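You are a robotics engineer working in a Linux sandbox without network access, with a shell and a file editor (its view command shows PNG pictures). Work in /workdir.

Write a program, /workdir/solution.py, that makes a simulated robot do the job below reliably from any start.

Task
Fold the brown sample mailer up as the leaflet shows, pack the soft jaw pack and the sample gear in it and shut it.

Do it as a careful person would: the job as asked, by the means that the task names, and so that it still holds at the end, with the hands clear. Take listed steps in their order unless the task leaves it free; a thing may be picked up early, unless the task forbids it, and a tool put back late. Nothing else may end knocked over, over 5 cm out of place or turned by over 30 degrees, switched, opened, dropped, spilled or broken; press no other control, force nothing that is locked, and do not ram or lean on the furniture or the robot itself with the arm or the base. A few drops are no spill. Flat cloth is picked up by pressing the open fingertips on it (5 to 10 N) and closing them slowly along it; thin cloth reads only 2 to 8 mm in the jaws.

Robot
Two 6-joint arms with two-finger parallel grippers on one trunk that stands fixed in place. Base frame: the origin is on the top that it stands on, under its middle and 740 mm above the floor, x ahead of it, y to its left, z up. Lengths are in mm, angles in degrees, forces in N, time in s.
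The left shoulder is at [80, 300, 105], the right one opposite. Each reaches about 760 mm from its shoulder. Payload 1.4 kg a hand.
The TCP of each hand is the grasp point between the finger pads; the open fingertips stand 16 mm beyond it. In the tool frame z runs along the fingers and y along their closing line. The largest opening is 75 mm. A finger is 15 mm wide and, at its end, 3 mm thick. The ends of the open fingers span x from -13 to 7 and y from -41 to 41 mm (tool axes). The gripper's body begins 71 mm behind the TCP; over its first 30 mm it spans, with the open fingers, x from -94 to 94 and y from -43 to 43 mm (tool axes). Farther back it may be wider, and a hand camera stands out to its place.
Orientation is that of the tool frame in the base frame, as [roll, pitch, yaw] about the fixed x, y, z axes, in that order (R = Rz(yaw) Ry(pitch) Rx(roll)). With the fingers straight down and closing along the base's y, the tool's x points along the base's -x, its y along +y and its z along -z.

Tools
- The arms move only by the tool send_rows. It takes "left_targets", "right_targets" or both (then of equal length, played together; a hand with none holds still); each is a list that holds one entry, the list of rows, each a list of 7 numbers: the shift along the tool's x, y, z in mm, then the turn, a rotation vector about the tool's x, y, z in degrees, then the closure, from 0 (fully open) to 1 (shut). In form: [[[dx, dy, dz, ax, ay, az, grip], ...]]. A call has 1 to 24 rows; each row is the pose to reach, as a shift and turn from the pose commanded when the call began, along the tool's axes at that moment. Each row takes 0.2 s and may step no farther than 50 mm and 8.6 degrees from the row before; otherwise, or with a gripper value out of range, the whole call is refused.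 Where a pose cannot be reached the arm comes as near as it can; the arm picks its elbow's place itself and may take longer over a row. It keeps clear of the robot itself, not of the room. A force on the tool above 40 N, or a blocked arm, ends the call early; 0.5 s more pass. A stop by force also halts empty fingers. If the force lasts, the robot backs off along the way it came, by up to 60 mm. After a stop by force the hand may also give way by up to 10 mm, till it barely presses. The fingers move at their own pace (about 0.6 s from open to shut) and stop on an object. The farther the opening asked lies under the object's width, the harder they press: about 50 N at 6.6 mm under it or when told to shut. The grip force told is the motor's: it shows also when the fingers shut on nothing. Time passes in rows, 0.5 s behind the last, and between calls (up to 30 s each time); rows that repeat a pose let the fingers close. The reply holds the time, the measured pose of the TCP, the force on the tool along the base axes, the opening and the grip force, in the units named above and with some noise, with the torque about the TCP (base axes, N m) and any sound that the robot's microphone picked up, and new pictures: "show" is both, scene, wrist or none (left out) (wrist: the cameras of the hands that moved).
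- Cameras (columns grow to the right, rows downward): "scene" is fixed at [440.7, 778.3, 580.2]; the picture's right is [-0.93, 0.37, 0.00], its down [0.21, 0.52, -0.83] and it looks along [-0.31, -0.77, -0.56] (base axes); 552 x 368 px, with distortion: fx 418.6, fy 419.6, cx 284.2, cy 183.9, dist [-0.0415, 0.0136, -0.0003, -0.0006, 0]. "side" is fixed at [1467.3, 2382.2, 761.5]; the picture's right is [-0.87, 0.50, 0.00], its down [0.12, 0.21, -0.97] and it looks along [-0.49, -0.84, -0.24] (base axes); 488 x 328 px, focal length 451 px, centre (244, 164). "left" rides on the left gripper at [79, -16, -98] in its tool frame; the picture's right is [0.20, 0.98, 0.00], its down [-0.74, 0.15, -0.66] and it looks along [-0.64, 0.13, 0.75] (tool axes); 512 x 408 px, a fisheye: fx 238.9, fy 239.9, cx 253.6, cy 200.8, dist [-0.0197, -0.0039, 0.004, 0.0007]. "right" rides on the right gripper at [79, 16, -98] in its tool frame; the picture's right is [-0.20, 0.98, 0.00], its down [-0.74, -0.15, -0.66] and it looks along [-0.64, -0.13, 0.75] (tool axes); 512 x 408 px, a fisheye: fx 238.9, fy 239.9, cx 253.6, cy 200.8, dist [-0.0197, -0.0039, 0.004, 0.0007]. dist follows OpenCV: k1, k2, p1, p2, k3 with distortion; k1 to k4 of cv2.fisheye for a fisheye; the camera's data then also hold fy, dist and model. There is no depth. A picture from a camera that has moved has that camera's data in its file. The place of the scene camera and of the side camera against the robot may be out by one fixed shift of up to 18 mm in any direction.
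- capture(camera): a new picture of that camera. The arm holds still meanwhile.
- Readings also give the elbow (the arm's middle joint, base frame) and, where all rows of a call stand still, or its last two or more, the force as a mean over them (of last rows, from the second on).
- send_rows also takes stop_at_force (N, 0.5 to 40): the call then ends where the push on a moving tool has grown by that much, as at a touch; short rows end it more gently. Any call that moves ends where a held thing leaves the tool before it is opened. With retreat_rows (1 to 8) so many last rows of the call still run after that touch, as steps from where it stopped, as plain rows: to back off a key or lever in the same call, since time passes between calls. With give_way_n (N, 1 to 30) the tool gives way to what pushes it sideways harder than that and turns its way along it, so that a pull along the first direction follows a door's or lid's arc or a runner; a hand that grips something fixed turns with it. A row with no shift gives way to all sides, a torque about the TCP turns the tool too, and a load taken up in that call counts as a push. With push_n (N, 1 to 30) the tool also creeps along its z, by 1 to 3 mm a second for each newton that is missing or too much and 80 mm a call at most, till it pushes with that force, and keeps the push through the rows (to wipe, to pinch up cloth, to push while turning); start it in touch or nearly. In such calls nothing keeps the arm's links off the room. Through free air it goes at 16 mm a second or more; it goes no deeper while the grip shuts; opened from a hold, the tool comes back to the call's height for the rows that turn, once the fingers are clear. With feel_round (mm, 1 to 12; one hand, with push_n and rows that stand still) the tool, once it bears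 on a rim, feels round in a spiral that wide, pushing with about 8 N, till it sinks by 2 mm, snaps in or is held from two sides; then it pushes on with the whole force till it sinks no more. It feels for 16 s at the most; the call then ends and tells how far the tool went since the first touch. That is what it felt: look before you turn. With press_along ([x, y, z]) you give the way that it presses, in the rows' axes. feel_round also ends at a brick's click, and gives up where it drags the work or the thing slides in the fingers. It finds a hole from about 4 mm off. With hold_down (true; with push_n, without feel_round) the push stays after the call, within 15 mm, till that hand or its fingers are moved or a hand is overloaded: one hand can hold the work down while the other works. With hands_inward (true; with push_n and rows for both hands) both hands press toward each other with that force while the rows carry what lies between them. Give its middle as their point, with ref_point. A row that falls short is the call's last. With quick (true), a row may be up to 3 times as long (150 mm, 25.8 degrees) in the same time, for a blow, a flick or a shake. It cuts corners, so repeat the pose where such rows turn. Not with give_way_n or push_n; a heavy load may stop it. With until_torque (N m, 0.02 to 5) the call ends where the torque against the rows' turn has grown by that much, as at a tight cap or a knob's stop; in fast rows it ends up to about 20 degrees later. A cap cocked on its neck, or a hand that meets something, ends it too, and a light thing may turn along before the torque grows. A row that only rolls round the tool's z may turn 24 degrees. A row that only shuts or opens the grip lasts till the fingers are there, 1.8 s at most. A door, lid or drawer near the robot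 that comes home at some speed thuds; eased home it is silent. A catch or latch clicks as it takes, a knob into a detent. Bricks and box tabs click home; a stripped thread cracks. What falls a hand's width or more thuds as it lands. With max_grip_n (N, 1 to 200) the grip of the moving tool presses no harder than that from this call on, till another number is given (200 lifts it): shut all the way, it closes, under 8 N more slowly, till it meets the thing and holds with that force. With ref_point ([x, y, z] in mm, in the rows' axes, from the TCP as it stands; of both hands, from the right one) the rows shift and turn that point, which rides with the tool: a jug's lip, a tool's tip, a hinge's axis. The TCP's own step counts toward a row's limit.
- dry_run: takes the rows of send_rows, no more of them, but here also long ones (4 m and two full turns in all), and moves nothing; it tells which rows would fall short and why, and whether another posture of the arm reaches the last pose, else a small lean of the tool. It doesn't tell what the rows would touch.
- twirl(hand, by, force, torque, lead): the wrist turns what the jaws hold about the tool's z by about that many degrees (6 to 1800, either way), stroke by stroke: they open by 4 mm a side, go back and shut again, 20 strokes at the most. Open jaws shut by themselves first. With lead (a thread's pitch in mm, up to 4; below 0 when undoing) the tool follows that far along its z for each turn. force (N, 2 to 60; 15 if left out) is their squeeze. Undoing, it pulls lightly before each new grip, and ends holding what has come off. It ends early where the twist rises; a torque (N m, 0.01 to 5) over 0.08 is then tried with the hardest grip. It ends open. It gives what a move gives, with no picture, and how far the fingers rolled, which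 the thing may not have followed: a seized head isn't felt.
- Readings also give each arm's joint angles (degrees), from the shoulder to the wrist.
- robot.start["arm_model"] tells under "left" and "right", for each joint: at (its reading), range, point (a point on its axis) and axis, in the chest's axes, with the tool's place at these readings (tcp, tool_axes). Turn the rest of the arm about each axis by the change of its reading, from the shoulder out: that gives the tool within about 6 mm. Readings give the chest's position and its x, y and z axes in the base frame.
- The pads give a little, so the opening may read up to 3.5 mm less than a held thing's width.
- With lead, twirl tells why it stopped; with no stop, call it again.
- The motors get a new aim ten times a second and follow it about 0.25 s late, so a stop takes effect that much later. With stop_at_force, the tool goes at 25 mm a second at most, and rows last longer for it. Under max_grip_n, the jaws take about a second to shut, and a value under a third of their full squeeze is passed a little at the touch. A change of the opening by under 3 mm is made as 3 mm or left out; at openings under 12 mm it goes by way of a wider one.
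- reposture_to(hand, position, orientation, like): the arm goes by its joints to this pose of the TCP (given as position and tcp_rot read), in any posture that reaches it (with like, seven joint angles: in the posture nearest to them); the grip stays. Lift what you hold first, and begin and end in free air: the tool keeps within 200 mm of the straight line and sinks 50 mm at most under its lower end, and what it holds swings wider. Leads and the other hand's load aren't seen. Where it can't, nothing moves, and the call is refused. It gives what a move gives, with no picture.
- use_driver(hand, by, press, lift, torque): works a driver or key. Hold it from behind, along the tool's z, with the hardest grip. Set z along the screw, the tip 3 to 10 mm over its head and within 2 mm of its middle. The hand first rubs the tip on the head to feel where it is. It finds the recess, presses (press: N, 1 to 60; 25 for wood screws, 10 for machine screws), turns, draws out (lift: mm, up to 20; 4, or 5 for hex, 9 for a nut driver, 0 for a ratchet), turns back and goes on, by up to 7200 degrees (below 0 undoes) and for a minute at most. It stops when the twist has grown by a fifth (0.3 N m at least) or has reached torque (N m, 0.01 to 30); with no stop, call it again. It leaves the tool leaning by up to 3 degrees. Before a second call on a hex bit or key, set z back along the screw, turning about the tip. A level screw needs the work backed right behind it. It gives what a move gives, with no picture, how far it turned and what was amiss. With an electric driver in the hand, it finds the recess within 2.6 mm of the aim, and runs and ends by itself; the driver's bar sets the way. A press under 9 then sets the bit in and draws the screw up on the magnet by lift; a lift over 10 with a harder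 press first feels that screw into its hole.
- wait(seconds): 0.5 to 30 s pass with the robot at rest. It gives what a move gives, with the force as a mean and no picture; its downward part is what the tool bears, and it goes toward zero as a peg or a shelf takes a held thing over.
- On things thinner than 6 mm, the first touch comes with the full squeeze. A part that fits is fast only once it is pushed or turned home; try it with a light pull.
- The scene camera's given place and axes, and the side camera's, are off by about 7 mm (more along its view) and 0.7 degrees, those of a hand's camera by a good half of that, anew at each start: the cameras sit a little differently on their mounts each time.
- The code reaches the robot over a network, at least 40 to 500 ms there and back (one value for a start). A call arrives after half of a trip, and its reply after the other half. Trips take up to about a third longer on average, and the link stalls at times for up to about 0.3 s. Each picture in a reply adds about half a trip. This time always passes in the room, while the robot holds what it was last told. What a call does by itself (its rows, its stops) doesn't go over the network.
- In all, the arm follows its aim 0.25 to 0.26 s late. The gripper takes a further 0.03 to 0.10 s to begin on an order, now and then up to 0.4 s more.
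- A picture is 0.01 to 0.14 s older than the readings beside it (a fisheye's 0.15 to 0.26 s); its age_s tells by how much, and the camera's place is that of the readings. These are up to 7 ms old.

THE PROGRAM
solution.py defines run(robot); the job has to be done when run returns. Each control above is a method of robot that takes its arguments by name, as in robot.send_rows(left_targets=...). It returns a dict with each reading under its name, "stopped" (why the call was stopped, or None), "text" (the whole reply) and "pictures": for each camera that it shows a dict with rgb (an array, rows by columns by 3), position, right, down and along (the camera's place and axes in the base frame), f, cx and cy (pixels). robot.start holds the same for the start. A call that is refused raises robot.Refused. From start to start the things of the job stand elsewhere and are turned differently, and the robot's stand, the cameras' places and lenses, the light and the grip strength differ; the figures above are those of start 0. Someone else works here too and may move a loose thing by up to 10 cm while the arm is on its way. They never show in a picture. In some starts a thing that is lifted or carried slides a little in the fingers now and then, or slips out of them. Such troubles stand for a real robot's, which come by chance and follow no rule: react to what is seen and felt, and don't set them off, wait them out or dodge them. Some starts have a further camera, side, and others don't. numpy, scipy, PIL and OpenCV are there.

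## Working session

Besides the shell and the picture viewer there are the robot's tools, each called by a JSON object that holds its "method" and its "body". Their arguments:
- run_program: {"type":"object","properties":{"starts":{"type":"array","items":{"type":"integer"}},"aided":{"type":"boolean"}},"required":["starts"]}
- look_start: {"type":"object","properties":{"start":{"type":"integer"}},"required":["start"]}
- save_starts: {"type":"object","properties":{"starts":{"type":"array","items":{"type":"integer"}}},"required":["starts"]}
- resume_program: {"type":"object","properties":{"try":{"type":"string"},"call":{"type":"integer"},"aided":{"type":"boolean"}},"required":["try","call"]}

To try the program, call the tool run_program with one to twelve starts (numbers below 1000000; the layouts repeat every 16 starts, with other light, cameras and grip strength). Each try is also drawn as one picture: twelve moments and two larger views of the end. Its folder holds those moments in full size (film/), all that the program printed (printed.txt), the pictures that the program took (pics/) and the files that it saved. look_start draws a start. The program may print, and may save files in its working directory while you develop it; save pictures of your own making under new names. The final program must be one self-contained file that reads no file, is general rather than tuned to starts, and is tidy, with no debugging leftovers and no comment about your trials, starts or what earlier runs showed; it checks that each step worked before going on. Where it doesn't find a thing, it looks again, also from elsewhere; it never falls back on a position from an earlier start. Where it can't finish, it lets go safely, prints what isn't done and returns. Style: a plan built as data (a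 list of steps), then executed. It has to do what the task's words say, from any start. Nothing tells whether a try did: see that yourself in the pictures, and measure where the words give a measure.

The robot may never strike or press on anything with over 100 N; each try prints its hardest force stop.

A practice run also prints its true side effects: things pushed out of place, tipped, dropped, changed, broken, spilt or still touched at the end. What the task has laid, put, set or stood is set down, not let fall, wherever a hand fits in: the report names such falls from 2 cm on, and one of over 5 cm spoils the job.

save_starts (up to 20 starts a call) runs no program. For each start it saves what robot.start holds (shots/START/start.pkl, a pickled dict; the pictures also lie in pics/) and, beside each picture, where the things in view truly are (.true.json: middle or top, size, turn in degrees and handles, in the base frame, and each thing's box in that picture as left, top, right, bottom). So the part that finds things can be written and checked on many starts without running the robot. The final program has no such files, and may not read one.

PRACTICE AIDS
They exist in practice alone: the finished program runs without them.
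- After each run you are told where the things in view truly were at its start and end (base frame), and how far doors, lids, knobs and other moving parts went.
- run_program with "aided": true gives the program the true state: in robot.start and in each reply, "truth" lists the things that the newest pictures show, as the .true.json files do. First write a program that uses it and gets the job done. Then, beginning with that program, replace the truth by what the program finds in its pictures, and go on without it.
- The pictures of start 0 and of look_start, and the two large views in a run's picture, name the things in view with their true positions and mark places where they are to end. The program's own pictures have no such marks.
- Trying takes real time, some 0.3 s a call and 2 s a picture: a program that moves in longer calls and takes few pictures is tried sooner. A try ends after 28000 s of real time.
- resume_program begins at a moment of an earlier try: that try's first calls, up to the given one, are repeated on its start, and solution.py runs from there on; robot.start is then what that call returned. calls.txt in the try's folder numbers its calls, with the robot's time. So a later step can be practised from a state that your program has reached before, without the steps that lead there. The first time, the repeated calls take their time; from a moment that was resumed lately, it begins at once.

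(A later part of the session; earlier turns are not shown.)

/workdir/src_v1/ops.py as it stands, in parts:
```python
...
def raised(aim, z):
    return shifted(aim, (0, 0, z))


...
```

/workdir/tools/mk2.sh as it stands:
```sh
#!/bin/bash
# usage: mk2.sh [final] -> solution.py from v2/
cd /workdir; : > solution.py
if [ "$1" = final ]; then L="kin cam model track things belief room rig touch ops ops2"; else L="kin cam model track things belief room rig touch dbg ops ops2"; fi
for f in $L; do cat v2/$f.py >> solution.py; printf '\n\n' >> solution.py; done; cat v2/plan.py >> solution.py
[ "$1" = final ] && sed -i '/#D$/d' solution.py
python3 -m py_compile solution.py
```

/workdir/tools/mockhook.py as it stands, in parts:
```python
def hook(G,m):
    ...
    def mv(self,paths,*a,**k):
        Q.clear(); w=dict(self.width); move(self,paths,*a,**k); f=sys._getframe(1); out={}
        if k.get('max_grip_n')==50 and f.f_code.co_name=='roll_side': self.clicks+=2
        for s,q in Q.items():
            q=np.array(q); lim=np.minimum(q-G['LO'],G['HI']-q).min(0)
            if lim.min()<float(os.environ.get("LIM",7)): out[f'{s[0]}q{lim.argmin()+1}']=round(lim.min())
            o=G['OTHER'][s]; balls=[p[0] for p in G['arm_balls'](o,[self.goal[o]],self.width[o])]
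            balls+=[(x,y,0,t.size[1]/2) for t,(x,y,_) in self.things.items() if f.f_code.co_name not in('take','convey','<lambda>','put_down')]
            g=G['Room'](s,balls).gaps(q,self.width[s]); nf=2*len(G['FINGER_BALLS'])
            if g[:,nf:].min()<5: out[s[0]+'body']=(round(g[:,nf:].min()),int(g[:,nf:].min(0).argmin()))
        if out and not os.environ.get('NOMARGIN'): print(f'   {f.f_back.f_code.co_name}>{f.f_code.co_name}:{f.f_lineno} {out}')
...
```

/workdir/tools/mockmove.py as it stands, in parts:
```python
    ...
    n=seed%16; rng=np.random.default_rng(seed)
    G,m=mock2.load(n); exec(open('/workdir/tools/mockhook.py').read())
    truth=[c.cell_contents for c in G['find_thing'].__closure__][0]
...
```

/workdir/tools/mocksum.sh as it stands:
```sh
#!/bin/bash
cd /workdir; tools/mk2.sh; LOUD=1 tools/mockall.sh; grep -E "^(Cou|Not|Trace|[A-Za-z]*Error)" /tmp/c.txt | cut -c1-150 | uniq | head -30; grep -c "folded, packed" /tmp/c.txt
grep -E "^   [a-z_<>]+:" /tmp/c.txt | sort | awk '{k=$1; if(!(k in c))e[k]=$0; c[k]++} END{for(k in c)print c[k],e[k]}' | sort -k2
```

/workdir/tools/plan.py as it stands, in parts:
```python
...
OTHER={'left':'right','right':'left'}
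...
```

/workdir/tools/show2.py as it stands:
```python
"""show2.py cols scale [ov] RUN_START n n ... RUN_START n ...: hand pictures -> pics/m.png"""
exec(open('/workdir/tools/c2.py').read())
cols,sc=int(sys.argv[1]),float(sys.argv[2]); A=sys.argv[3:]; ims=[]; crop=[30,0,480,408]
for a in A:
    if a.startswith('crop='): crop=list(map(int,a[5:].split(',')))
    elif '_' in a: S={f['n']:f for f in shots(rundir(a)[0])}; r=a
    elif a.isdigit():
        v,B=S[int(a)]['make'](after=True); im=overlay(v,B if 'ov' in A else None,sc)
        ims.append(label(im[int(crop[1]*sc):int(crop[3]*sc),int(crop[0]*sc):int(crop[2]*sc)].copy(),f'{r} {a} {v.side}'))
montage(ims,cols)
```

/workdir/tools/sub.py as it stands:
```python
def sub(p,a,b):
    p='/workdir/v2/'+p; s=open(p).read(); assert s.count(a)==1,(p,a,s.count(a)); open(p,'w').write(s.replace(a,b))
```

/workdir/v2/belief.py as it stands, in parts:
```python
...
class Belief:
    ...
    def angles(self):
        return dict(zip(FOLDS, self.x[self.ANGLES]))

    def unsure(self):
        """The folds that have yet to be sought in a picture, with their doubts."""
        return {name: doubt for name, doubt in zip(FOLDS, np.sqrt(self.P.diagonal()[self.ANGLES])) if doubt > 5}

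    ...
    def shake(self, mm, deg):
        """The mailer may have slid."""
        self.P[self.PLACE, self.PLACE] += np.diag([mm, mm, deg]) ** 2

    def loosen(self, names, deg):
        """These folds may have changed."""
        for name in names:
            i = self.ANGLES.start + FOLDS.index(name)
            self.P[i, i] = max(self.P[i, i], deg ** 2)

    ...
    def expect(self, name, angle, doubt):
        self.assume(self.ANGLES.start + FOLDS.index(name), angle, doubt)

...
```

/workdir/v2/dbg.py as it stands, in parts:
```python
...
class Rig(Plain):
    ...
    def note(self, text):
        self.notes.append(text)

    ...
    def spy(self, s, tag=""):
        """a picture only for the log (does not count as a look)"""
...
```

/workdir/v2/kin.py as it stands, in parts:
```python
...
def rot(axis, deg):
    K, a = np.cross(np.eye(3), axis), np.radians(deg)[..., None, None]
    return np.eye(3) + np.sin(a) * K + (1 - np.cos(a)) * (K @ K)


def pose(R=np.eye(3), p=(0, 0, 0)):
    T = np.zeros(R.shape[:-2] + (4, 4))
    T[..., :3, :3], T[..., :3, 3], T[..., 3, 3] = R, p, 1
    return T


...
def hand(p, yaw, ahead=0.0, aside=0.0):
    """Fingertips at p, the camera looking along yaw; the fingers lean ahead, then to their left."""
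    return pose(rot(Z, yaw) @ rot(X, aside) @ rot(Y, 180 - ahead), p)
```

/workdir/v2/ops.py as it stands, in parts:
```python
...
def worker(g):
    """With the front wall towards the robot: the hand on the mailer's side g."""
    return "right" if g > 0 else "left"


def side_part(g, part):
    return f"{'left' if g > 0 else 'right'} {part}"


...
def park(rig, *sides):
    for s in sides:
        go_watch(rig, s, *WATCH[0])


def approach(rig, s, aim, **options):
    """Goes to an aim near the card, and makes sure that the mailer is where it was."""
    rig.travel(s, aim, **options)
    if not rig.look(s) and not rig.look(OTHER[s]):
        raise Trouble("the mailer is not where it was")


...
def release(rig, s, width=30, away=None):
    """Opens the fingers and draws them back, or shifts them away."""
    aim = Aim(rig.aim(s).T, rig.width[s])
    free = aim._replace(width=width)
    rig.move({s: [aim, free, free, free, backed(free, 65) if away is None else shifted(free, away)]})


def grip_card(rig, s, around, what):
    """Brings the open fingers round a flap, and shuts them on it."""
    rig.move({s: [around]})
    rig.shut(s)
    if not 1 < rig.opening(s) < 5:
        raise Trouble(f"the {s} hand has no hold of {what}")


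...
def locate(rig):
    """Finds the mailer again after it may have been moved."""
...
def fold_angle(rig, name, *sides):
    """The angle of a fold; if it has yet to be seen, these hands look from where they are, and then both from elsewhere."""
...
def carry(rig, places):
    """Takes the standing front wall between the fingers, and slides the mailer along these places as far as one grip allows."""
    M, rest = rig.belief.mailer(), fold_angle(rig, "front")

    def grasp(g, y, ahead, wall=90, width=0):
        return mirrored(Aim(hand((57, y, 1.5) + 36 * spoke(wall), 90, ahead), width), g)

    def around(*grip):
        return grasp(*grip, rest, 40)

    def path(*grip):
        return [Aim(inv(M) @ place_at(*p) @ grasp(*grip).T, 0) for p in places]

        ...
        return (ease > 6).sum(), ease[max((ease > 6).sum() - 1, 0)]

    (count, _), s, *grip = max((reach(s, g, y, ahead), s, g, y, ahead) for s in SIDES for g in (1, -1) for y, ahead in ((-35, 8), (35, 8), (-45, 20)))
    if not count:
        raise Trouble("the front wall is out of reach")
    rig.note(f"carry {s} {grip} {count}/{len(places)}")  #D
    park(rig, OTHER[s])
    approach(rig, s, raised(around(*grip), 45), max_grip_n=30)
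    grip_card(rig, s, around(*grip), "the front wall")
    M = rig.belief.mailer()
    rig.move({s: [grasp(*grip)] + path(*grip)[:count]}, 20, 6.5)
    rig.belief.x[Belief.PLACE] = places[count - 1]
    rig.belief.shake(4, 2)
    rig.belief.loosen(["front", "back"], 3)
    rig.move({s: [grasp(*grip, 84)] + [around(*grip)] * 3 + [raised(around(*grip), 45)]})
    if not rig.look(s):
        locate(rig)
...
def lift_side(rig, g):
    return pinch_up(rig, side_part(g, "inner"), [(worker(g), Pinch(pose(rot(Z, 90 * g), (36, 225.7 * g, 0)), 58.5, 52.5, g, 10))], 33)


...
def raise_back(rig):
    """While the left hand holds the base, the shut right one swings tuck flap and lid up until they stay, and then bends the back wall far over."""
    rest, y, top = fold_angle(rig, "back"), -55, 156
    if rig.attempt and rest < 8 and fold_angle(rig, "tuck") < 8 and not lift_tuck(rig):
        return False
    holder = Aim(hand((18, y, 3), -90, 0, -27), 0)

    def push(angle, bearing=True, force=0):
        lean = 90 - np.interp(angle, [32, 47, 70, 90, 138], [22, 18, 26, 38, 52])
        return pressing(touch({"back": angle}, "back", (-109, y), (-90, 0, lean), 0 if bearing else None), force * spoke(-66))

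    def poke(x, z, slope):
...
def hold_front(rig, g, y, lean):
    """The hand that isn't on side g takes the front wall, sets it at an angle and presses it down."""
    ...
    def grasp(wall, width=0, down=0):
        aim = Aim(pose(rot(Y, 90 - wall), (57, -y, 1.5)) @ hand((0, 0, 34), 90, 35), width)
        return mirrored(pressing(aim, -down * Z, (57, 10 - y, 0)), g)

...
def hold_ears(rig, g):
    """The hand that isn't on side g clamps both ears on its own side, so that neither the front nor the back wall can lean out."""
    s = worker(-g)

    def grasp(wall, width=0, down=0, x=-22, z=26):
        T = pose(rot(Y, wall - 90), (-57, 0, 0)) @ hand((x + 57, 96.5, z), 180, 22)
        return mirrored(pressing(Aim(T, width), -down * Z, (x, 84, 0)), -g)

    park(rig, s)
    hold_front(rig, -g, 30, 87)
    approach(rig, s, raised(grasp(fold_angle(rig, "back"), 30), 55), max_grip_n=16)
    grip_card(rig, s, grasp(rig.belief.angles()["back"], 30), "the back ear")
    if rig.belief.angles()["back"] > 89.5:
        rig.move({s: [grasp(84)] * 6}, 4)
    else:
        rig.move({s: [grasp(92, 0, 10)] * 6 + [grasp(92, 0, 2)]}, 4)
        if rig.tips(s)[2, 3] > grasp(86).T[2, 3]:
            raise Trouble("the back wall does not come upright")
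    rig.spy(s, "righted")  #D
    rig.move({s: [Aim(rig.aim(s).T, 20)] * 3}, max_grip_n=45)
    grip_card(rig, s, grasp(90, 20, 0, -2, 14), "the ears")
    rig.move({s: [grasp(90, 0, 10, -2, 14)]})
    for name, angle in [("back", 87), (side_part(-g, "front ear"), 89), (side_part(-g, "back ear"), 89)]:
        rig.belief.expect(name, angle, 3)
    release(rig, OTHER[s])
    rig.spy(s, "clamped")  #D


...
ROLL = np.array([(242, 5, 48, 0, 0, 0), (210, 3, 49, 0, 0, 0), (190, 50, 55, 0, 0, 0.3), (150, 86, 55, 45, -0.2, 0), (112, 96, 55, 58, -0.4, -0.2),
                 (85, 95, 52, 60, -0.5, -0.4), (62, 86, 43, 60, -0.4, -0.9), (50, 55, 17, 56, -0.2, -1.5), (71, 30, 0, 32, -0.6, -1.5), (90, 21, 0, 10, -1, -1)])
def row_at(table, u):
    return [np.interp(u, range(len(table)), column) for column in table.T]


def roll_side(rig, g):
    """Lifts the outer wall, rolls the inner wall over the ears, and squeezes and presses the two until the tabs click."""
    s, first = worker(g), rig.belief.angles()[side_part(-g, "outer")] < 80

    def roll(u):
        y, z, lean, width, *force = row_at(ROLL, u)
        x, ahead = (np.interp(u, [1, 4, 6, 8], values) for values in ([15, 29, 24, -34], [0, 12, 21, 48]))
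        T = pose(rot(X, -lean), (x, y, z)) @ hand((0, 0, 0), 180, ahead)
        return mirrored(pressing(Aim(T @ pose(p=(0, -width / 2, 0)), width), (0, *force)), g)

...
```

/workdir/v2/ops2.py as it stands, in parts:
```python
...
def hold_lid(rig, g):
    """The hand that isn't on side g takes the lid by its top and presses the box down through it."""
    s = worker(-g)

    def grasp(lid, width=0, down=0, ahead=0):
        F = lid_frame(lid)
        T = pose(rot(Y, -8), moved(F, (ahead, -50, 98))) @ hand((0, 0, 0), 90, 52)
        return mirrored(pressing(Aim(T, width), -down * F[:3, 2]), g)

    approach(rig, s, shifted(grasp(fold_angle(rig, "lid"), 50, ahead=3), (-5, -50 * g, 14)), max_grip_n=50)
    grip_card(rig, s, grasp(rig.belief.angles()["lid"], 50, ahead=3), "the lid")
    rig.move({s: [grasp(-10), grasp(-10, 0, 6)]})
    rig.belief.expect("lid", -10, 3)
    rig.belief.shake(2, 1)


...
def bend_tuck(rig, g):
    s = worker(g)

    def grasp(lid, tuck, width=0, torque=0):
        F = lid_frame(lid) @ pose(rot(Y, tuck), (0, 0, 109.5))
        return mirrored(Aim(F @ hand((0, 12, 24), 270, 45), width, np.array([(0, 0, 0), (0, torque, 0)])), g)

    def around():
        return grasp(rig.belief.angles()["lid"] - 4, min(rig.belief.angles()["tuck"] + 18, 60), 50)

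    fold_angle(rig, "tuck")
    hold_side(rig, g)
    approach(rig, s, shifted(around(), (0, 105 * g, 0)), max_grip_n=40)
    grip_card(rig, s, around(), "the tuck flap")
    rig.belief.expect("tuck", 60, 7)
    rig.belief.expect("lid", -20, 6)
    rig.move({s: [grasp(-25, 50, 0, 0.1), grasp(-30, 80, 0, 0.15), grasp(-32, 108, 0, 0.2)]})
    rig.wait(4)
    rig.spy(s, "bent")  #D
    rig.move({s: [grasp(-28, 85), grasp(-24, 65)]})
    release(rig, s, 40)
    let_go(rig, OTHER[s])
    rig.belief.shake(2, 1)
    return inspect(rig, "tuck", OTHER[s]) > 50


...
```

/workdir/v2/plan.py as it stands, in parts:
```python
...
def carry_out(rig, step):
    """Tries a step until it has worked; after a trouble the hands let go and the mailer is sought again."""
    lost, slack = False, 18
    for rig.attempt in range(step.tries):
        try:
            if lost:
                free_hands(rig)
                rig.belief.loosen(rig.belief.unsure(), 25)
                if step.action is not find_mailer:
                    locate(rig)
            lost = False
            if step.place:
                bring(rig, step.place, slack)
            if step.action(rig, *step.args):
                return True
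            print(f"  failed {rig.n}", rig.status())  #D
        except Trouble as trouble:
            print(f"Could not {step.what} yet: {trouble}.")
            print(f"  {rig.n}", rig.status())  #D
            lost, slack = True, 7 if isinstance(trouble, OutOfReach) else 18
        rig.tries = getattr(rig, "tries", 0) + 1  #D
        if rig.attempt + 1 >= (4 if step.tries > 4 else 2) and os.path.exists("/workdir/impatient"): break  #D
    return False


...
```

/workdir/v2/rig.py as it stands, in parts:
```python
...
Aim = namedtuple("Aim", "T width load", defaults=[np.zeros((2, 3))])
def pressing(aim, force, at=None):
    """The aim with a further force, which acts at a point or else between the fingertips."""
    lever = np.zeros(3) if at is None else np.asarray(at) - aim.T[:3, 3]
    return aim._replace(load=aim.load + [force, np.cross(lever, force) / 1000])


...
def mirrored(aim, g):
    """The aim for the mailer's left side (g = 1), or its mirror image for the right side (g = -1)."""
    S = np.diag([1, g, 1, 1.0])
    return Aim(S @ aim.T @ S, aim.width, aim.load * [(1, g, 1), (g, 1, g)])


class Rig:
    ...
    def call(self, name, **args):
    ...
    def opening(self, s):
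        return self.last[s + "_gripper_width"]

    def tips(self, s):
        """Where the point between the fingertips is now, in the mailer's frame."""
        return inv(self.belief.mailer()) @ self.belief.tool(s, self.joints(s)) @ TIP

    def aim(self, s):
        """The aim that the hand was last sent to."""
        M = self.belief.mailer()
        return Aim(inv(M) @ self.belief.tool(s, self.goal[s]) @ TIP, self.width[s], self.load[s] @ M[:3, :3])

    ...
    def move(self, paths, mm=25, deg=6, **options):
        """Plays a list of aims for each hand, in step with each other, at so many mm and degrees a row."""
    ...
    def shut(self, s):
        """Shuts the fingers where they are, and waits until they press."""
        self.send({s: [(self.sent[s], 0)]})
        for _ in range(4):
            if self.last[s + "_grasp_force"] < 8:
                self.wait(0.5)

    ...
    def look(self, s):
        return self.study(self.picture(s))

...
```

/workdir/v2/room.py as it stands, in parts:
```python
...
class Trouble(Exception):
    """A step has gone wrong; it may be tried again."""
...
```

```bash
cd /workdir; python3 - <<'E'
exec(open('tools/sub.py').read())
sub('ops.py', '''def grip_card(rig, s, around, what):
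    """Brings the open fingers round a flap, and shuts them on it."""
    rig.move({s: [around]})
    rig.shut(s)
    if not 1 < rig.opening(s) < 5:
        raise Trouble(f"the {s} hand has no hold of {what}")
''', '''def grip_card(rig, s, around, name):
    """Brings the open fingers round a flap, and shuts them on it."""
    rig.move({s: [around]})
    rig.shut(s)
    if not 1 < rig.opening(s) < 5:
        rig.belief.loosen([name], 25)
        raise Trouble(f"the {s} hand has no hold of the {name}")
''')
import re
for f in ('ops.py','ops2.py'):
    t=open('v2/'+f).read()
    t=t.replace(', "the front wall")',', "front")').replace(', "the back ear")',', side_part(-g, "back ear"))').replace(', "the ears")',', side_part(-g, "front ear"))').replace(', "the lid")',', "lid")').replace(', "the tuck flap")',', "tuck")')
    open('v2/'+f,'w').write(t)
t=open('v2/ops.py').read()
t=t[:t.index('def roll_side(rig, g):')]+'''def roll(g, u):
    y, z, lean, width, *force = row_at(ROLL, u)
    x, ahead = (np.interp(u, [1, 4, 6, 8], values) for values in ([15, 29, 24, -34], [0, 12, 21, 48]))
    T = pose(rot(X, -lean), (x, y, z)) @ hand((0, 0, 0), 180, ahead)
    return mirrored(pressing(Aim(T @ pose(p=(0, -width / 2, 0)), width), (0, *force)), g)


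def roll_over(rig, g):
    """Lifts the outer wall, rolls the inner wall over the ears, and squeezes and presses the two; gives whether the tabs have clicked."""
    s = worker(g)

    def astride(z, down=0):
        """The shut fingers lie along both sides of the wall, and the palm's edge is over its top."""
        return mirrored(pressing(Aim(hand((-34, 95, z), 180, 48), 0), -down * Z, (40, 93, 65)), g)

    rig.belief.expect(side_part(g, "outer"), 50, 20)
    rig.move({s: [roll(g, 0)]})
    rig.move({s: [roll(g, u) for u in np.linspace(0, 5, 21)[1:]]}, 12)
    rig.spy(s, "roll5")  #D
    rig.belief.expect(side_part(g, "top"), 35, 4.5)
    rig.belief.expect(side_part(g, "inner"), 60, 20)
    rig.move({s: [roll(g, u) for u in np.linspace(5, 9, 17)[1:]]}, 12)
    rig.spy(s, "roll9")  #D
    holder, clicks, z = rig.aim(OTHER[s]), rig.clicks, 20
    for turn in range(6):
        try:
            rig.move({s: [astride(z)] * 5}, max_grip_n=50)
            rig.spy(s, "squeezed")  #D
            together = rig.opening(s) < 11
            rig.move({s: [astride(z)] * 3}, max_grip_n=5)
            if together:
                z = 11
                rig.move({s: [astride(z, min(22 + 2 * turn, 27))] * 4}, 12)
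                rig.spy(s, "pressed")  #D
                if rig.clicks < clicks + 2:
                    rig.move({s: [rig.aim(s)] * 4}, max_grip_n=50)
                rig.move({s: [astride(z, 2)]}, max_grip_n=5)
        except Trouble:
            # The jolt of the wall as it snaps in can stop a call.
            rig.move({OTHER[s]: [holder]})
            together = False
        if together and rig.clicks > clicks + 1:
            break
    release(rig, s, 40)
    return rig.clicks > clicks


def roll_side(rig, g):
    """The far hand keeps the front and back walls upright, but not so far in that the side's top would land on them, while the side is rolled."""
    s, first = worker(g), rig.belief.angles()[side_part(-g, "outer")] < 80
    if fold_angle(rig, side_part(g, "outer")) > 80:
        return True
    if all(fold_angle(rig, side_part(g, part)) < 7 for part in ("outer", "inner")) and not lift_side(rig, g):
        return False
    park(rig, s)
    if first:
        hold_ears(rig, g)
    else:
        hold_front(rig, g, 55, 88)
    approach(rig, s, raised(roll(g, 0), 50), max_grip_n=15)
    rig.note(f"walls {rig.belief.angles()['front']:.1f} {rig.belief.angles()['back']:.1f}")  #D
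    if (not first or rig.belief.angles()["back"] < 90.5) and roll_over(rig, g):
        for part in ("outer", "top", "inner", "front ear", "back ear"):
            rig.belief.expect(side_part(g, part), 90, 1.5)
        for name in ("front", "back"):
            rig.belief.expect(name, 89, 2)
    elif first:
        rig.belief.expect("front", 70, 8)
    if first:
        for wall in ("front", "back"):
            rig.belief.expect(side_part(-g, wall + " ear"), 87, 4)
    release(rig, OTHER[s])
    rig.belief.shake(4, 2)
    park(rig, s)
    if not rig.look(s):
        locate(rig)
    return fold_angle(rig, side_part(g, "outer")) > 80
'''
open('v2/ops.py','w').write(t)
sub('plan.py', '''    lost, slack = False, 18
''', '''    lost, slack, before = False, 18, rig.belief.angles()
''')
sub('plan.py', '''                rig.belief.loosen(rig.belief.unsure(), 25)
''', '''                changed = [name for name, angle in rig.belief.angles().items() if abs(angle - before[name]) > 6]
                rig.belief.loosen([*rig.belief.unsure(), *changed], 25)
''')
sub('plan.py', '''            lost = False
''', '''            lost, before = False, rig.belief.angles()
''')
t=open('tools/mockhook.py').read().replace("f.f_code.co_name=='roll_side'","f.f_code.co_name=='roll_over'"); open('tools/mockhook.py','w').write(t)
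E
cat v2/track.py; mkdir -p /tmp/ctl; mv impatient resume.txt stop.txt /tmp/ctl/; tools/mocksum.sh; mv /tmp/ctl/* .
```

```text
# ---------------------------------------------------------------- Finding the card in pictures


class View(Cam):
    """A picture made ready for finding the card's edges in it."""

    def __init__(self, pic, cast=0.0):
        super().__init__(pic)
        rgb = cv2.GaussianBlur(self.rgb.astype(np.float32), (0, 0), 0.7)
        rgb *= 210 / np.percentile(rgb.max(2), 90)
        r, g, b = self.logs = np.log(rgb + 15).transpose(2, 0, 1)
        self.tones = np.dstack([(r + g + b) / 3, 2.5 * (r - g), 1.5 * (g - b)])
        self.brown = np.clip((cv2.GaussianBlur(r - g, (0, 0), 1) - cast - 0.01) / 0.1, 0, 1)
        dark = cv2.morphologyEx(((rgb.max(2) < 88) & (self.brown < 0.7)).astype(np.uint8), cv2.MORPH_OPEN, np.ones((5, 5), np.uint8))
        self.blind = cv2.dilate(dark, np.ones((7, 7), np.uint8)).astype(np.float32)

    def colour_cast(self):
        """How much redder than usual the green table looks."""
        r, g, b = self.logs
        table = (r < g) & (g - b > 0.1) & (self.blind == 0)
        return np.median((r - g)[table]) + 0.11 if table.mean() > 0.02 else 0.0

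    def hide(self, points, T):
        """Marks what lies behind a convex body as not to be seen."""
        hull = cv2.convexHull(self.project(points, T).round().astype(np.int32))
        cv2.fillConvexPoly(self.blind, hull, 1)
        cv2.polylines(self.blind, [hull], True, 1, 5)


def placed(frames, panel, P):
    F = np.array([frames[n] for n in NAMES])[panel]
    return np.einsum("nij,nj->ni", F[:, :3, :3], P) + F[:, :3, 3]


def visible_edges(angles, eye, panels):
    """The edges of these panels that the eye sees: their numbers, their places on the flat blank, and whether other card lies behind them."""
    frames = folded(angles)
    eyes = np.array([moved(inv(frames[n]), eye) for n in NAMES])
    to_eye = eyes[EDGE_PANEL] - EDGE_PLACE
    bend = np.array([angles.get(n, 0) for n in NAMES])[EDGE_FOLD]
    face = np.where(to_eye[:, 2] > CARD / 2, 1, -1)
    face = np.where((EDGE_FOLD == 0) & ((to_eye * EDGE_NORMAL).sum(1) > 0), -face, face)
    flat = EDGE_PLACE + CARD / 2 * ((1 + face)[:, None] * Z - (face * np.tan(np.radians(np.clip(bend, -120, 120)) / 2))[:, None] * EDGE_NORMAL)
    P, hidden, backed = placed(frames, EDGE_PANEL, flat), False, False
    for i, (name, e) in enumerate(zip(NAMES, eyes)):
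        p = moved(inv(frames[name]), P)
        share = (e[2] - CARD / 2) / np.where(abs(e[2] - p[:, 2]) < 1e-6, 1e-6, e[2] - p[:, 2])
        depth = np.where((share > 0) & (EDGE_PANEL != i), depth_inside(PANELS[name][3], e[:2] + share[:, None] * (p[:, :2] - e[:2])), -99)
        hidden |= (depth > np.where(abs(p[:, 2] - CARD / 2) < 2, 1, -1.5)) & (share < 1)
        backed |= (depth > 1) & (share > 1)
    seen = np.nonzero(~hidden & np.isin(EDGE_PANEL, panels) & ((EDGE_FOLD == 0) | (abs(bend) > 30) & (abs(bend) < 120)))[0]
    return seen, flat[seen], backed[seen]


def match_edges(view, T, angles, panels, reach):
    """Seeks each visible edge across its course; T is the camera in the mailer's frame."""
    frames = folded(angles)
    edge, flat, backed = visible_edges(angles, T[:3, 3], panels)
    panel, N = EDGE_PANEL[edge], EDGE_NORMAL[edge]
    uv, along, out = (view.project(placed(frames, panel, flat + d), T) for d in (0, np.cross(N, Z), N))
    along = (along - uv) / np.maximum(norm(along - uv, axis=1, keepdims=True), 1e-6)
    n = along[:, ::-1] * (1, -1)
    out = ((out - uv) * n).sum(1)
    n *= np.where(out < 0, -1, 1)[:, None]
    steps = np.arange(-reach - 2, reach + 2.01, 0.5)
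    line = uv[:, None] + n[:, None] * steps[:, None]
    tones = sum(remapped(view.tones, line + k * along[:, None]) for k in (-1.5, 0, 1.5)) / 3
    slope = norm(tones[:, :-4] - tones[:, 4:], axis=2)
    brown = remapped(view.brown, line)
    brown = np.pad(brown, ((0, 0), (2, 2)), "edge")
    either = (EDGE_FOLD[edge] > 0) | (abs(out) < 0.15)
    slope *= np.where(either[:, None], np.maximum(brown[:, :-8], brown[:, 8:]), brown[:, :-8]) > 0.5
    slope[remapped(view.blind, line, 1)[:, 2:-2] > 0.01] = 0
    peak = np.where((slope[:, 1:-1] >= slope[:, :-2]) & (slope[:, 1:-1] >= slope[:, 2:]) & (slope[:, :-2] * slope[:, 2:] > 0), slope[:, 1:-1], 0)
    j = (np.minimum(peak, 0.2 + 0.2 * peak) * (1 - 0.4 * (steps[3:-3] / reach) ** 2)).argmax(1)
    a, b, c = (slope[np.arange(len(j)), j + k] for k in range(3))
    offset = steps[3:-3][j] + 0.25 * np.clip((a - c) / np.minimum(a - 2 * b + c, -1e-6), -2, 2)
    seen = remapped(view.blind, uv[:, None], 1)[:, 0] < 0.01
    found = seen & (peak.max(1) > 0.07)
    return dict(edge=edge, panel=panel, flat=flat, backed=backed, seen=seen, found=found, at=uv + n * offset[:, None], normal=n, offset=offset, uv=uv, strength=b)


def remapped(image, uv, outside=0.0):
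    if not len(uv):
        return np.zeros(uv.shape[:2] + image.shape[2:])
    return cv2.remap(image, uv.astype(np.float32), None, cv2.INTER_LINEAR, borderValue=outside)


def scan_fold(view, T, angles, panels, name, doubt):
    """The angle of a fold at which these panels fit the picture best, or None if no angle stands out."""
    tries, merits = np.arange(-56, 93 if name == "lid" else 124, 2.0), []
    for angle in tries:
        m = match_edges(view, T, {**angles, name: angle}, panels, 2.5)
        support = m["found"] * np.minimum(m["strength"] / 0.2, 1) * np.exp(-(m["offset"] / 1.8) ** 2)
        cell = np.unique(m["uv"][m["seen"]] // 5 @ (1, 1000), return_inverse=True)[1]
        merits.append((np.bincount(cell, support[m["seen"]]) / np.bincount(cell) - 0.4).sum())
    merits = np.array(merits) - np.minimum(0.4 * ((tries - angles[name]) / doubt) ** 2, 7)
    best = merits.argmax()
    return tries[best] if merits[best] > merits[abs(tries - tries[best]) > 9].max() + 3 else None


def seek_card(views, angles, about, mm, deg):
    """The place of the mailer, within so many mm and degrees, where its outline parts brown from other colours best."""
    frames = folded(angles)
    for step in (18, 6):
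        grid = np.stack(np.meshgrid(*[np.arange(-r, r + 1, d) for r, d in ((mm, step), (mm, step), (deg, step / 3))]), -1).reshape(-1, 3) + about
        turn, merit = np.exp(1j * np.radians(grid[:, 2:])), 0
        for view in views:
            edge, flat, backed = visible_edges(angles, moved(inv(place_at(*about)), view.T[:3, 3]), range(1, len(NAMES)))
            pick = np.nonzero(~backed)[0][::4]
            brown = view.brown - 0.5
            brown[view.blind > 0] = 0
            for side in (1, -1):
                P = placed(frames, EDGE_PANEL[edge[pick]], flat[pick] - side * 0.7 * step * EDGE_NORMAL[edge[pick]])
                xy = (P[:, 0] + 1j * P[:, 1]) * turn + grid[:, :1] + 1j * grid[:, 1:2]
                uv = view.project(np.dstack([xy.real, xy.imag, 0 * xy.real + P[:, 2]]))
                merit = merit + side * remapped(brown, uv).sum(1)
        about, mm, deg = grid[merit.argmax()], step, step / 2
    return about


def fit_card(view, state, panels, cov, reaches):
    """Fits what state(x) gives, the camera in the mailer's frame and the folds, to the picture's edges."""
    x, prior = np.zeros(len(cov)), inv(cov)
    for reach in reaches:
        m = match_edges(view, *state(x), panels, reach)
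        ok = m["found"]

        def miss(x):
            T, angles = state(x)
            return ((view.project(placed(folded(angles), m["panel"][ok], m["flat"][ok]), T) - m["at"][ok]) * m["normal"][ok]).sum(1)

        soft, r = reach / 5, miss(x)
        J = np.array([(miss(x + 0.01 * e) - r) / 0.01 for e in np.eye(len(x))]).T
        for _ in range(5):
            w = np.minimum(m["strength"][ok] / 0.25, 1) / (1 + (r / soft) ** 2) / (3 * soft) ** 2
            H = J.T @ (J * w[:, None]) + prior
            x = x - np.linalg.solve(H, J.T @ (w * r) + prior @ x)
            r = miss(x)
    m = match_edges(view, *state(x), panels, 3)
    good = m["found"] & (abs(m["offset"]) < 1.3)
    return dict(x=x, cov=inv(H), good=good, seen=m["seen"], score=good.sum() / max(m["seen"].sum(), 1), match=m)


def find_fingertips(view, mount, width):
    """Pixels of the two open fingertips; mount is the camera in the tool's frame."""
    grey = view.rgb.astype(np.float32).max(2)
    found = []
    for s in (1, -1):
        tip, root = view.project([(6, s * (width / 2 + 1.2), 15.5), (6, s * (width / 2 + 3), 0)], mount)
        way = (tip - root) / norm(tip - root)
        grid = np.stack(np.meshgrid(np.arange(-32, 32, 0.25), np.arange(-45, 28, 0.25)), -1)
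        uv = tip + grid[..., :1] * (way[1], -way[0]) + grid[..., 1:] * way
        patch = remapped(grey, uv)
        level = (np.percentile(patch[:40], 12) + np.median(patch[-120:])) / 2
        count, labels, stats, _ = cv2.connectedComponentsWithStats((patch < level).astype(np.uint8))
        if count < 2:
            return None
        finger = labels == 1 + stats[1:, cv2.CC_STAT_AREA].argmax()
        last = np.nonzero(finger.any(1))[0].max()
        if not finger[0].any() or not 40 < last < len(patch) - 8:
            return None
        middle = int(round(np.nonzero(finger[last - 10:last + 1])[1].mean()))
        found.append(uv[last, middle])
    return np.array(found)
16
16    bring>carry:1210 {'lq6': 7}
16    bring>carry:1214 {'lq6': 6}
18    go_watch>travel:834 {'lq4': 4}
15    roll_side>roll_over:1476 {'rbody': (1, 3)}
15    roll_side>roll_over:1477 {'rbody': (-1, 3)}
```

{"method": "resume_program", "body": {"try": "077_start12", "call": 249, "aided": true}}

```text
start 12: the program ran to its end; ended at 918 s after 183 calls; force stops 0; side effects: none; picture: runs/079_start12/film.png
truly, at the start (base frame, mm): brown sample mailer middle [242.0, 49.0, 2.0], turned 63.0 degrees; soft jaw pack middle [238.0, 337.0, 10.0], turned 59.0 degrees; brown sample mailer inside top [239.0, 51.0, 3.0], turned 63.0 degrees; sample gear middle [55.0, -159.0, 9.0], turned -108.0 degrees; brown sample mailer right inner wall middle [330.0, 225.0, 2.0], turned to 0.0 degrees (shut 90.0, open 0.0); brown sample mailer right wall top middle [315.0, 195.0, 2.0], turned to 0.0 degrees (shut 90.0, open 0.0); brown sample mailer right outer wall middle [300.0, 165.0, 2.0], turned to -0.0 degrees (shut 90.0, open 0.0); brown sample mailer right front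 ear middle [372.0, 118.0, 2.0], turned to -0.0 degrees (shut 90.0, open 0.0); thumb nut middle [265.0, -438.0, 7.0], turned 90.0 degrees; brown sample mailer right back ear middle [219.0, 195.0, 2.0], turned to 0.0 degrees (shut 90.0, open 0.0); thumb nut middle [200.0, -438.0, 7.0], turned 90.0 degrees; brown sample mailer left front ear middle [265.0, -96.0, 2.0], turned to -0.0 degrees (shut 90.0, open 0.0); brown sample mailer right lid wing middle [136.0, 224.0, 2.0], turned to 0.0 degrees (shut 90.0, open 0.0); saddle clamp middle [205.0, -518.0, 8.0], turned 97.0 degrees; brown sample mailer front wall middle [320.0, 10.0, 2.0], turned to 0.0 degrees (shut 90.0, open 0.0); brown sample mailer left inner wall middle [155.0, -126.0, 2.0], turned to 0.0 degrees (shut 90.0, open 0.0)
truly, at the end (base frame, mm): brown sample mailer middle [309.0, -1.0, 2.0], turned -97.0 degrees; soft jaw pack middle [319.0, 370.0, 10.0], turned -1.0 degrees; brown sample mailer inside top [313.0, -2.0, 3.0], turned -97.0 degrees; sample gear middle [305.0, -386.0, 9.0], turned -108.0 degrees; brown sample mailer left wall top middle [325.0, 134.0, 53.0], turned to 27.4 degrees (shut 90.0, open 0.0); brown sample mailer left inner wall middle [322.0, 108.0, 70.0], turned to 73.4 degrees (shut 90.0, open 0.0); brown sample mailer left front ear middle [278.0, 100.0, 37.0], turned to 85.3 degrees (shut 90.0, open 0.0); brown sample mailer left outer wall middle [323.0, 115.0, 26.0], turned to 52.2 degrees (shut 90.0, open 0.0); brown sample mailer right inner wall middle [286.0, -195.0, 8.0], turned to 13.0 degrees (shut 90.0, open 0.0); brown sample mailer left lid wing middle [413.0, 96.0, 109.0], turned to -0.8 degrees (shut 90.0, open 0.0); brown sample mailer left back ear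 middle [354.0, 90.0, 33.0], turned to 87.4 degrees (shut 90.0, open 0.0); brown sample mailer right wall top middle [290.0, -163.0, 2.0], turned to -0.6 degrees (shut 90.0, open 0.0); brown sample mailer right lid wing middle [387.0, -121.0, 109.0], turned to 0.1 degrees (shut 90.0, open 0.0); brown sample mailer right outer wall middle [294.0, -130.0, 2.0], turned to 0.2 degrees (shut 90.0, open 0.0); brown sample mailer right back ear middle [332.0, -101.0, 33.0], turned to 88.0 degrees (shut 90.0, open 0.0); brown sample mailer front wall middle [243.0, 6.0, 30.0], turned to 70.3 degrees (shut 90.0, open 0.0)
truly, parts that move: brown sample mailer right inner wall turns from 90 (shut) to 0 (open) degrees: 0 at the start, 0 to 13 on the way, 13 at the end; brown sample mailer right wall top turns from 90 (shut) to 0 (open) degrees: 0 at the start, -0.8 to 0 on the way, -0.6 at the end; brown sample mailer right outer wall turns from 90 (shut) to 0 (open) degrees: -0 at the start, -0 to 0.7 on the way, 0.2 at the end; brown sample mailer right front ear turns from 90 (shut) to 0 (open) degrees: -0 at the start, -0 to 92.9 on the way, 87.2 at the end; brown sample mailer right back ear turns from 90 (shut) to 0 (open) degrees: 0 at the start, 0 to 94.3 on the way, 88 at the end; brown sample mailer left front ear turns from 90 (shut) to 0 (open) degrees: -0 at the start, -0 to 117.4 on the way, 85.3 at the end; brown sample mailer right lid wing turns from 90 (shut) to 0 (open) degrees: 0 at the start, 0 to 0.1 on the way, 0.1 at the end; brown sample mailer front wall turns from 90 (shut) to 0 (open) degrees: 0 at the start, 0 to 90.8 on the way, 70.3 at the end
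  failed 273 front=70[70?] tuck=13 
   262 righted r(-22,95,20) e(-1,-2,-5) w2.6 front=88 back=92 lbe=90 
   268 clamped r(0,97,12) e(2,0,-2) w2.3  walls 88.2 91.2
  failed 346 front=70[70?] ro=90[50] rt=37 ri=69[60?] rfe=84 
   286 righted r(-24,96,27) e(1,-0,-2) w2.6 front=88 back=81 
   292 clamped r(-0,98,12) e(2,1,-2) w2.3 lbe=88 walls 86.2 80.8 
   297 roll5 l(27,-104,71) e(0,-1,-1) w60.9 ro=90 rt=6 ri=21 
   299 roll9 l(-35,-91,22) e(-1,4,1) w10.7 rt=67 ri=110 rbe=90 
   301 squeezed l(-35,-92,22) e(-1,3,2) w8.4 ri=113 
   304 pressed l(-30,-96,8) e(4,-1,-3) w9.0 rt=64 ri=116 
   308 squeezed l(-35,-93,17) e(-1,2,6) w8.4  
   311 pressed l(-30,-96,8) e(4,-1,-3) w9.0  
   315 squeezed l(-36,-92,17) e(-2,3,6) w8.4  
   318 pressed l(-31,-96,8) e(3,-1,-3) w9.0  
   322 squeezed l(-36,-92,17) e(-2,3,6) w8.4 rt=66 ri=114 
   325 pressed l(-31,-96,9) e(3,-1,-2) w9.0  
   329 squeezed l(-36,-93,17) e(-2,2,6) w8.4  
   332 pressed l(-31,-96,8) e(3,-1,-3) w9.0  
   336 squeezed l(-36,-92,17) e(-2,3,6) w8.4  
   339 pressed l(-31,-96,8) e(3,-1,-3) w9.0 rt=68 ri=112
  failed 372 front=70[70?] ro=51 ri=68 rbe=88[93] 
   360 righted r(-22,95,20) e(-1,-2,-5) w2.6 front=87 back=92 lbe=90 ro=51 rbe=88 
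   366 clamped r(0,96,12) e(2,-0,-2) w2.3 lfe=89 walls 87.1 91.8
  failed 432 front=70 lfe=87 lbe=88 ro=52 rt=27[35] ri=73[65] rfe=85 
   386 righted r(-24,97,27) e(1,1,-3) w2.6 front=88 back=82 lfe=87 
   392 clamped r(-0,98,12) e(2,2,-2) w2.3 lbe=88 walls 86.2 81.7 
   398 roll5 l(28,-103,72) e(2,0,1) w60.9 ro=65 rfe=88 
   400 roll9 l(-49,-68,54) e(-15,27,33) w46.7 back=84 lfe=90 lbe=92 ro=89 rt=8 ri=104 rbe=118 
   402 squeezed l(-53,-69,58) e(-19,26,38) w32.5 front=90 lfe=92 lbe=94 ro=91 rt=2 ri=111 rfe=117 
   405 squeezed l(-55,-71,59) e(-21,24,39) w27.3 rbe=116 
   408 squeezed l(-55,-72,60) e(-21,23,40) w24.4 rt=5 ri=114 rfe=114 rbe=111 
   411 squeezed l(-55,-78,54) e(-21,17,34) w12.2 rt=42 ri=127 rfe=90 rbe=90 
   414 squeezed l(-55,-79,53) e(-21,16,33) w11.0 rt=46 
   417 squeezed l(-54,-79,52) e(-20,16,32) w10.7 rt=49 ri=125 
   420 pressed l(-40,-88,14) e(-6,7,3) w13.3 lbe=92 rt=59 ri=120 shifted [-12.  -6.  -1.] 0.58
Not done: roll in the first side; roll in the second side; pack the soft jaw pack; pack the sample gear; fold in the first wing; fold in the second wing; bend the tuck flap; shut the lid.
real 1099s cpu 27s
```

```bash
cd /workdir; python3 - <<'E'
exec(open('tools/sub.py').read())
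sub('ops.py', '''    if rig.belief.angles()["back"] > 89.5:
        rig.move({s: [grasp(84)] * 6}, 4)
    else:
        rig.move({s: [grasp(92, 0, 10)] * 6 + [grasp(92, 0, 2)]}, 4)
        if rig.tips(s)[2, 3] > grasp(86).T[2, 3]:
            raise Trouble("the back wall does not come upright")
''', '''    rig.move({s: [grasp(92, 0, 10)] * 6 + [grasp(92, 0, 2)]}, 4)
    if rig.tips(s)[2, 3] > grasp(86).T[2, 3]:
        raise Trouble("the back wall does not come upright")
    if os.path.exists("/workdir/low"): rig.move({s: [grasp(85)] * 6}, 4)  #D
''')
sub('ops.py', '''                if rig.clicks < clicks + 2:
''', '''                if rig.clicks < clicks + 2:
                    # With the far hand open, the side's top can set the walls square.
                    holder = Aim(holder.T, 14)
                    rig.move({OTHER[s]: [holder] * 3})
                    rig.spy(s, "freed")  #D
''')
sub('ops.py', '''    if (not first or rig.belief.angles()["back"] < 90.5) and roll_over(rig, g):''', '''    if roll_over(rig, g):''')
sub('ops.py', '''"""The far hand keeps the front and back walls upright, but not so far in that the side's top would land on them, while the side is rolled."""''', '''"""The far hand keeps the front and back walls upright while the side is rolled in."""''')
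E
tools/mk2.sh; python3 tools/show2.py 3 1 79_12 394 398 400 402 408 411
```

```text
Traceback (most recent call last):
  File "/workdir/tools/show2.py", line 8, in <module>
    v,B=S[int(a)]['make'](after=True); im=overlay(v,B if 'ov' in A else None,sc)
        ~^^^^^^^^
KeyError: 394
```

View /workdir/pics/m.png

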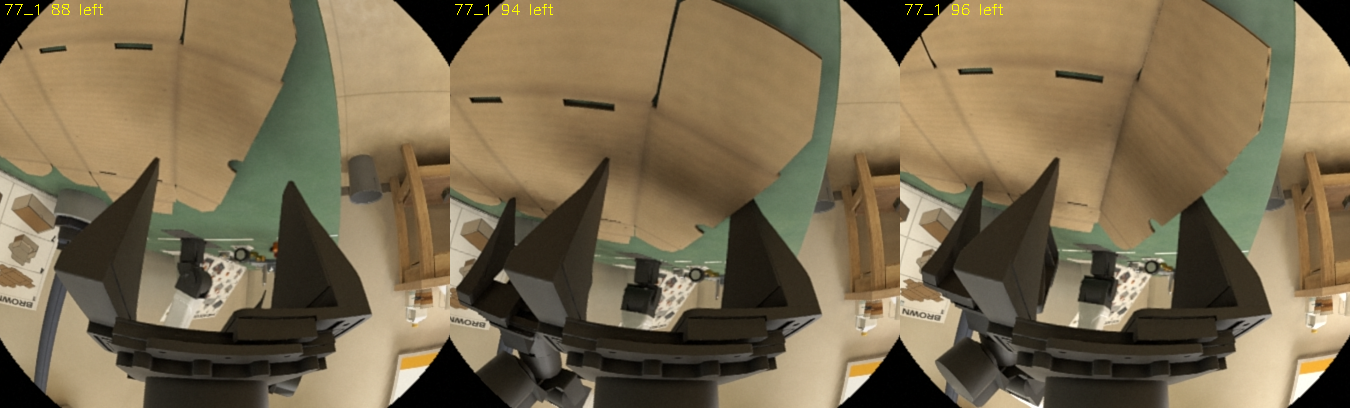

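{"method": "resume_program", "body": {"try": "077_start12", "call": 249, "aided": true}}

```text
start 12: the program ran to its end; ended at 919 s after 198 calls; force stops 0; side effects: none; picture: runs/080_start12/film.png
truly, at the start (base frame, mm): brown sample mailer middle [242.0, 49.0, 2.0], turned 63.0 degrees; soft jaw pack middle [238.0, 337.0, 10.0], turned 59.0 degrees; brown sample mailer inside top [239.0, 51.0, 3.0], turned 63.0 degrees; sample gear middle [55.0, -159.0, 9.0], turned -108.0 degrees; brown sample mailer right inner wall middle [330.0, 225.0, 2.0], turned to 0.0 degrees (shut 90.0, open 0.0); brown sample mailer right wall top middle [315.0, 195.0, 2.0], turned to 0.0 degrees (shut 90.0, open 0.0); brown sample mailer right outer wall middle [300.0, 165.0, 2.0], turned to -0.0 degrees (shut 90.0, open 0.0); brown sample mailer right front ear middle [372.0, 118.0, 2.0], turned to -0.0 degrees (shut 90.0, open 0.0); thumb nut middle [265.0, -438.0, 7.0], turned 90.0 degrees; brown sample mailer right back ear middle [219.0, 195.0, 2.0], turned to 0.0 degrees (shut 90.0, open 0.0); thumb nut middle [200.0, -438.0, 7.0], turned 90.0 degrees; brown sample mailer left front ear middle [265.0, -96.0, 2.0], turned to -0.0 degrees (shut 90.0, open 0.0); brown sample mailer right lid wing middle [136.0, 224.0, 2.0], turned to 0.0 degrees (shut 90.0, open 0.0); saddle clamp middle [205.0, -518.0, 8.0], turned 97.0 degrees; brown sample mailer front wall middle [320.0, 10.0, 2.0], turned to 0.0 degrees (shut 90.0, open 0.0); brown sample mailer left inner wall middle [155.0, -126.0, 2.0], turned to 0.0 degrees (shut 90.0, open 0.0)
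truly, at the end (base frame, mm): brown sample mailer middle [296.0, 11.0, 2.0], turned -87.0 degrees; soft jaw pack middle [319.0, 370.0, 10.0], turned -1.0 degrees; brown sample mailer inside top [300.0, 12.0, 3.0], turned -87.0 degrees; sample gear middle [305.0, -386.0, 9.0], turned -108.0 degrees; brown sample mailer left front ear middle [248.0, 106.0, 37.0], turned to 86.6 degrees (shut 90.0, open 0.0); brown sample mailer left inner wall middle [290.0, 121.0, 69.0], turned to 71.6 degrees (shut 90.0, open 0.0); brown sample mailer left wall top middle [289.0, 148.0, 53.0], turned to 31.9 degrees (shut 90.0, open 0.0); brown sample mailer front wall middle [229.0, 8.0, 30.0], turned to 70.3 degrees (shut 90.0, open 0.0); brown sample mailer left outer wall middle [290.0, 129.0, 26.0], turned to 51.8 degrees (shut 90.0, open 0.0); brown sample mailer left back ear middle [325.0, 108.0, 33.0], turned to 89.9 degrees (shut 90.0, open 0.0); brown sample mailer right inner wall middle [306.0, -184.0, 9.0], turned to 13.0 degrees (shut 90.0, open 0.0); brown sample mailer left lid wing middle [383.0, 125.0, 109.0], turned to -0.8 degrees (shut 90.0, open 0.0); brown sample mailer right wall top middle [304.0, -151.0, 2.0], turned to -0.6 degrees (shut 90.0, open 0.0); brown sample mailer back wall middle [355.0, 14.0, 32.0], turned to 84.4 degrees (shut 90.0, open 0.0); brown sample mailer lid middle [388.0, 16.0, 109.0], turned to -26.9 degrees (shut 90.0, open 0.0); brown sample mailer right front ear middle [257.0, -93.0, 37.0], turned to 72.0 degrees (shut 90.0, open 0.0)
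truly, parts that move: brown sample mailer right inner wall turns from 90 (shut) to 0 (open) degrees: 0 at the start, 0 to 13 on the way, 13 at the end; brown sample mailer right wall top turns from 90 (shut) to 0 (open) degrees: 0 at the start, -0.8 to 0 on the way, -0.6 at the end; brown sample mailer right outer wall turns from 90 (shut) to 0 (open) degrees: -0 at the start, -0 to 3.8 on the way, 0.4 at the end; brown sample mailer right front ear turns from 90 (shut) to 0 (open) degrees: -0 at the start, -0 to 90.2 on the way, 72 at the end; brown sample mailer right back ear turns from 90 (shut) to 0 (open) degrees: 0 at the start, 0 to 90.5 on the way, 86.2 at the end; brown sample mailer left front ear turns from 90 (shut) to 0 (open) degrees: -0 at the start, -0 to 111.9 on the way, 86.6 at the end; brown sample mailer right lid wing turns from 90 (shut) to 0 (open) degrees: 0 at the start, 0 to 0.1 on the way, 0.1 at the end; brown sample mailer front wall turns from 90 (shut) to 0 (open) degrees: 0 at the start, 0 to 90 on the way, 70.3 at the end
 
   295 squeezed l(-37,-92,17) e(-3,3,6) w8.4  
   298 pressed l(-32,-96,9) e(2,-1,-2) w9.3  
   300 freed l(-32,-96,9) e(2,-1,-2) w9.3  
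   304 squeezed l(-38,-92,17) e(-4,3,6) w8.4  
   307 pressed l(-32,-95,9) e(2,-0,-2) w9.3  
   309 freed l(-32,-95,9) e(2,-0,-2) w9.3  
   313 squeezed l(-38,-92,17) e(-4,3,6) w8.4  
   316 pressed l(-33,-95,9) e(1,-0,-2) w9.0  
   318 freed l(-33,-95,9) e(1,-0,-2) w9.0  
   322 squeezed l(-38,-92,17) e(-4,3,6) w8.4  
   325 pressed l(-33,-96,9) e(1,-1,-2) w9.3  
   327 freed l(-33,-96,9) e(1,-1,-2) w9.3 
  failed 429 front=70[75] back=84[92] tuck=13 lfe=72[84] lbe=86 ro=52 rt=32 ri=72 rfe=87 
   348 righted r(-20,95,21) e(1,-1,-4) w2.6 front=87 back=91 lbe=90 ro=51 rfe=86 
   354 clamped r(-1,96,13) e(1,-1,-1) w2.3 lfe=90 walls 86.1 90.8 
   360 roll5 l(28,-104,71) e(1,-1,-1) w60.9 ro=64 
   362 roll9 l(-43,-71,48) e(-9,24,27) w51.6 lfe=84 lbe=86 ro=85 rt=8 ri=112 rfe=108 
   364 squeezed l(-45,-70,49) e(-11,25,29) w40.0 front=90 ro=89 rt=0 ri=121 rfe=112 366!stopped in row 4 (left hand): the held thing left the tool; the comman 
   368 squeezed l(-35,-87,29) e(-1,8,9) w8.7 lfe=88 lbe=88 rt=57 rfe=90 
   371 pressed l(-30,-91,8) e(4,4,-3) w11.3 rt=60 
   373 freed l(-30,-91,8) e(4,4,-3) w11.3 lfe=90 
   377 squeezed l(-37,-91,17) e(-3,4,6) w8.7 front=88 lfe=87 ri=119 
   380 pressed l(-32,-94,8) e(2,1,-3) w9.6  
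   382 freed l(-32,-94,8) e(2,1,-3) w9.6  
   386 squeezed l(-37,-92,14) e(-3,3,3) w8.4 front=86 rt=62 
   389 pressed l(-33,-95,6) e(1,0,-5) w9.3  
   391 freed l(-33,-95,6) e(1,0,-5) w9.3  
   395 squeezed l(-37,-93,14) e(-3,2,3) w8.4  
   398 pressed l(-32,-95,6) e(2,0,-5) w9.3  
   400 freed l(-32,-95,6) e(2,0,-5) w9.3  
   404 squeezed l(-37,-93,13) e(-3,2,2) w8.4  
   407 pressed l(-32,-95,6) e(2,0,-5) w9.3  
   409 freed l(-32,-95,6) e(2,0,-5) w9.3  416l:0.20/135 419l:0.32/139 419r:0.43/280 419l:0.41/138 419r:0.37/281 419l:0.15/131 419r:0.23/322 423l:0.37/223 423l:0.45/239 426l:0.29/140 427r:0.35/273
Could not roll in the first side yet: the mailer is not where it was.
  433 432l:0.43/362 433r:0.37/283
Could not roll in the first side yet: the mailer is not where it was.
  446 437l:0.40/214 437r:0.38/287 437l:0.28/202 437r:0.37/285 437l:0.28/202 437r:0.37/285 441l:0.55/346 445l:0.38/364 446r:0.37/299
Not done: roll in the first side; roll in the second side; pack the soft jaw pack; pack the sample gear; fold in the first wing; fold in the second wing; bend the tuck flap; shut the lid.
real 914s cpu 26s
```

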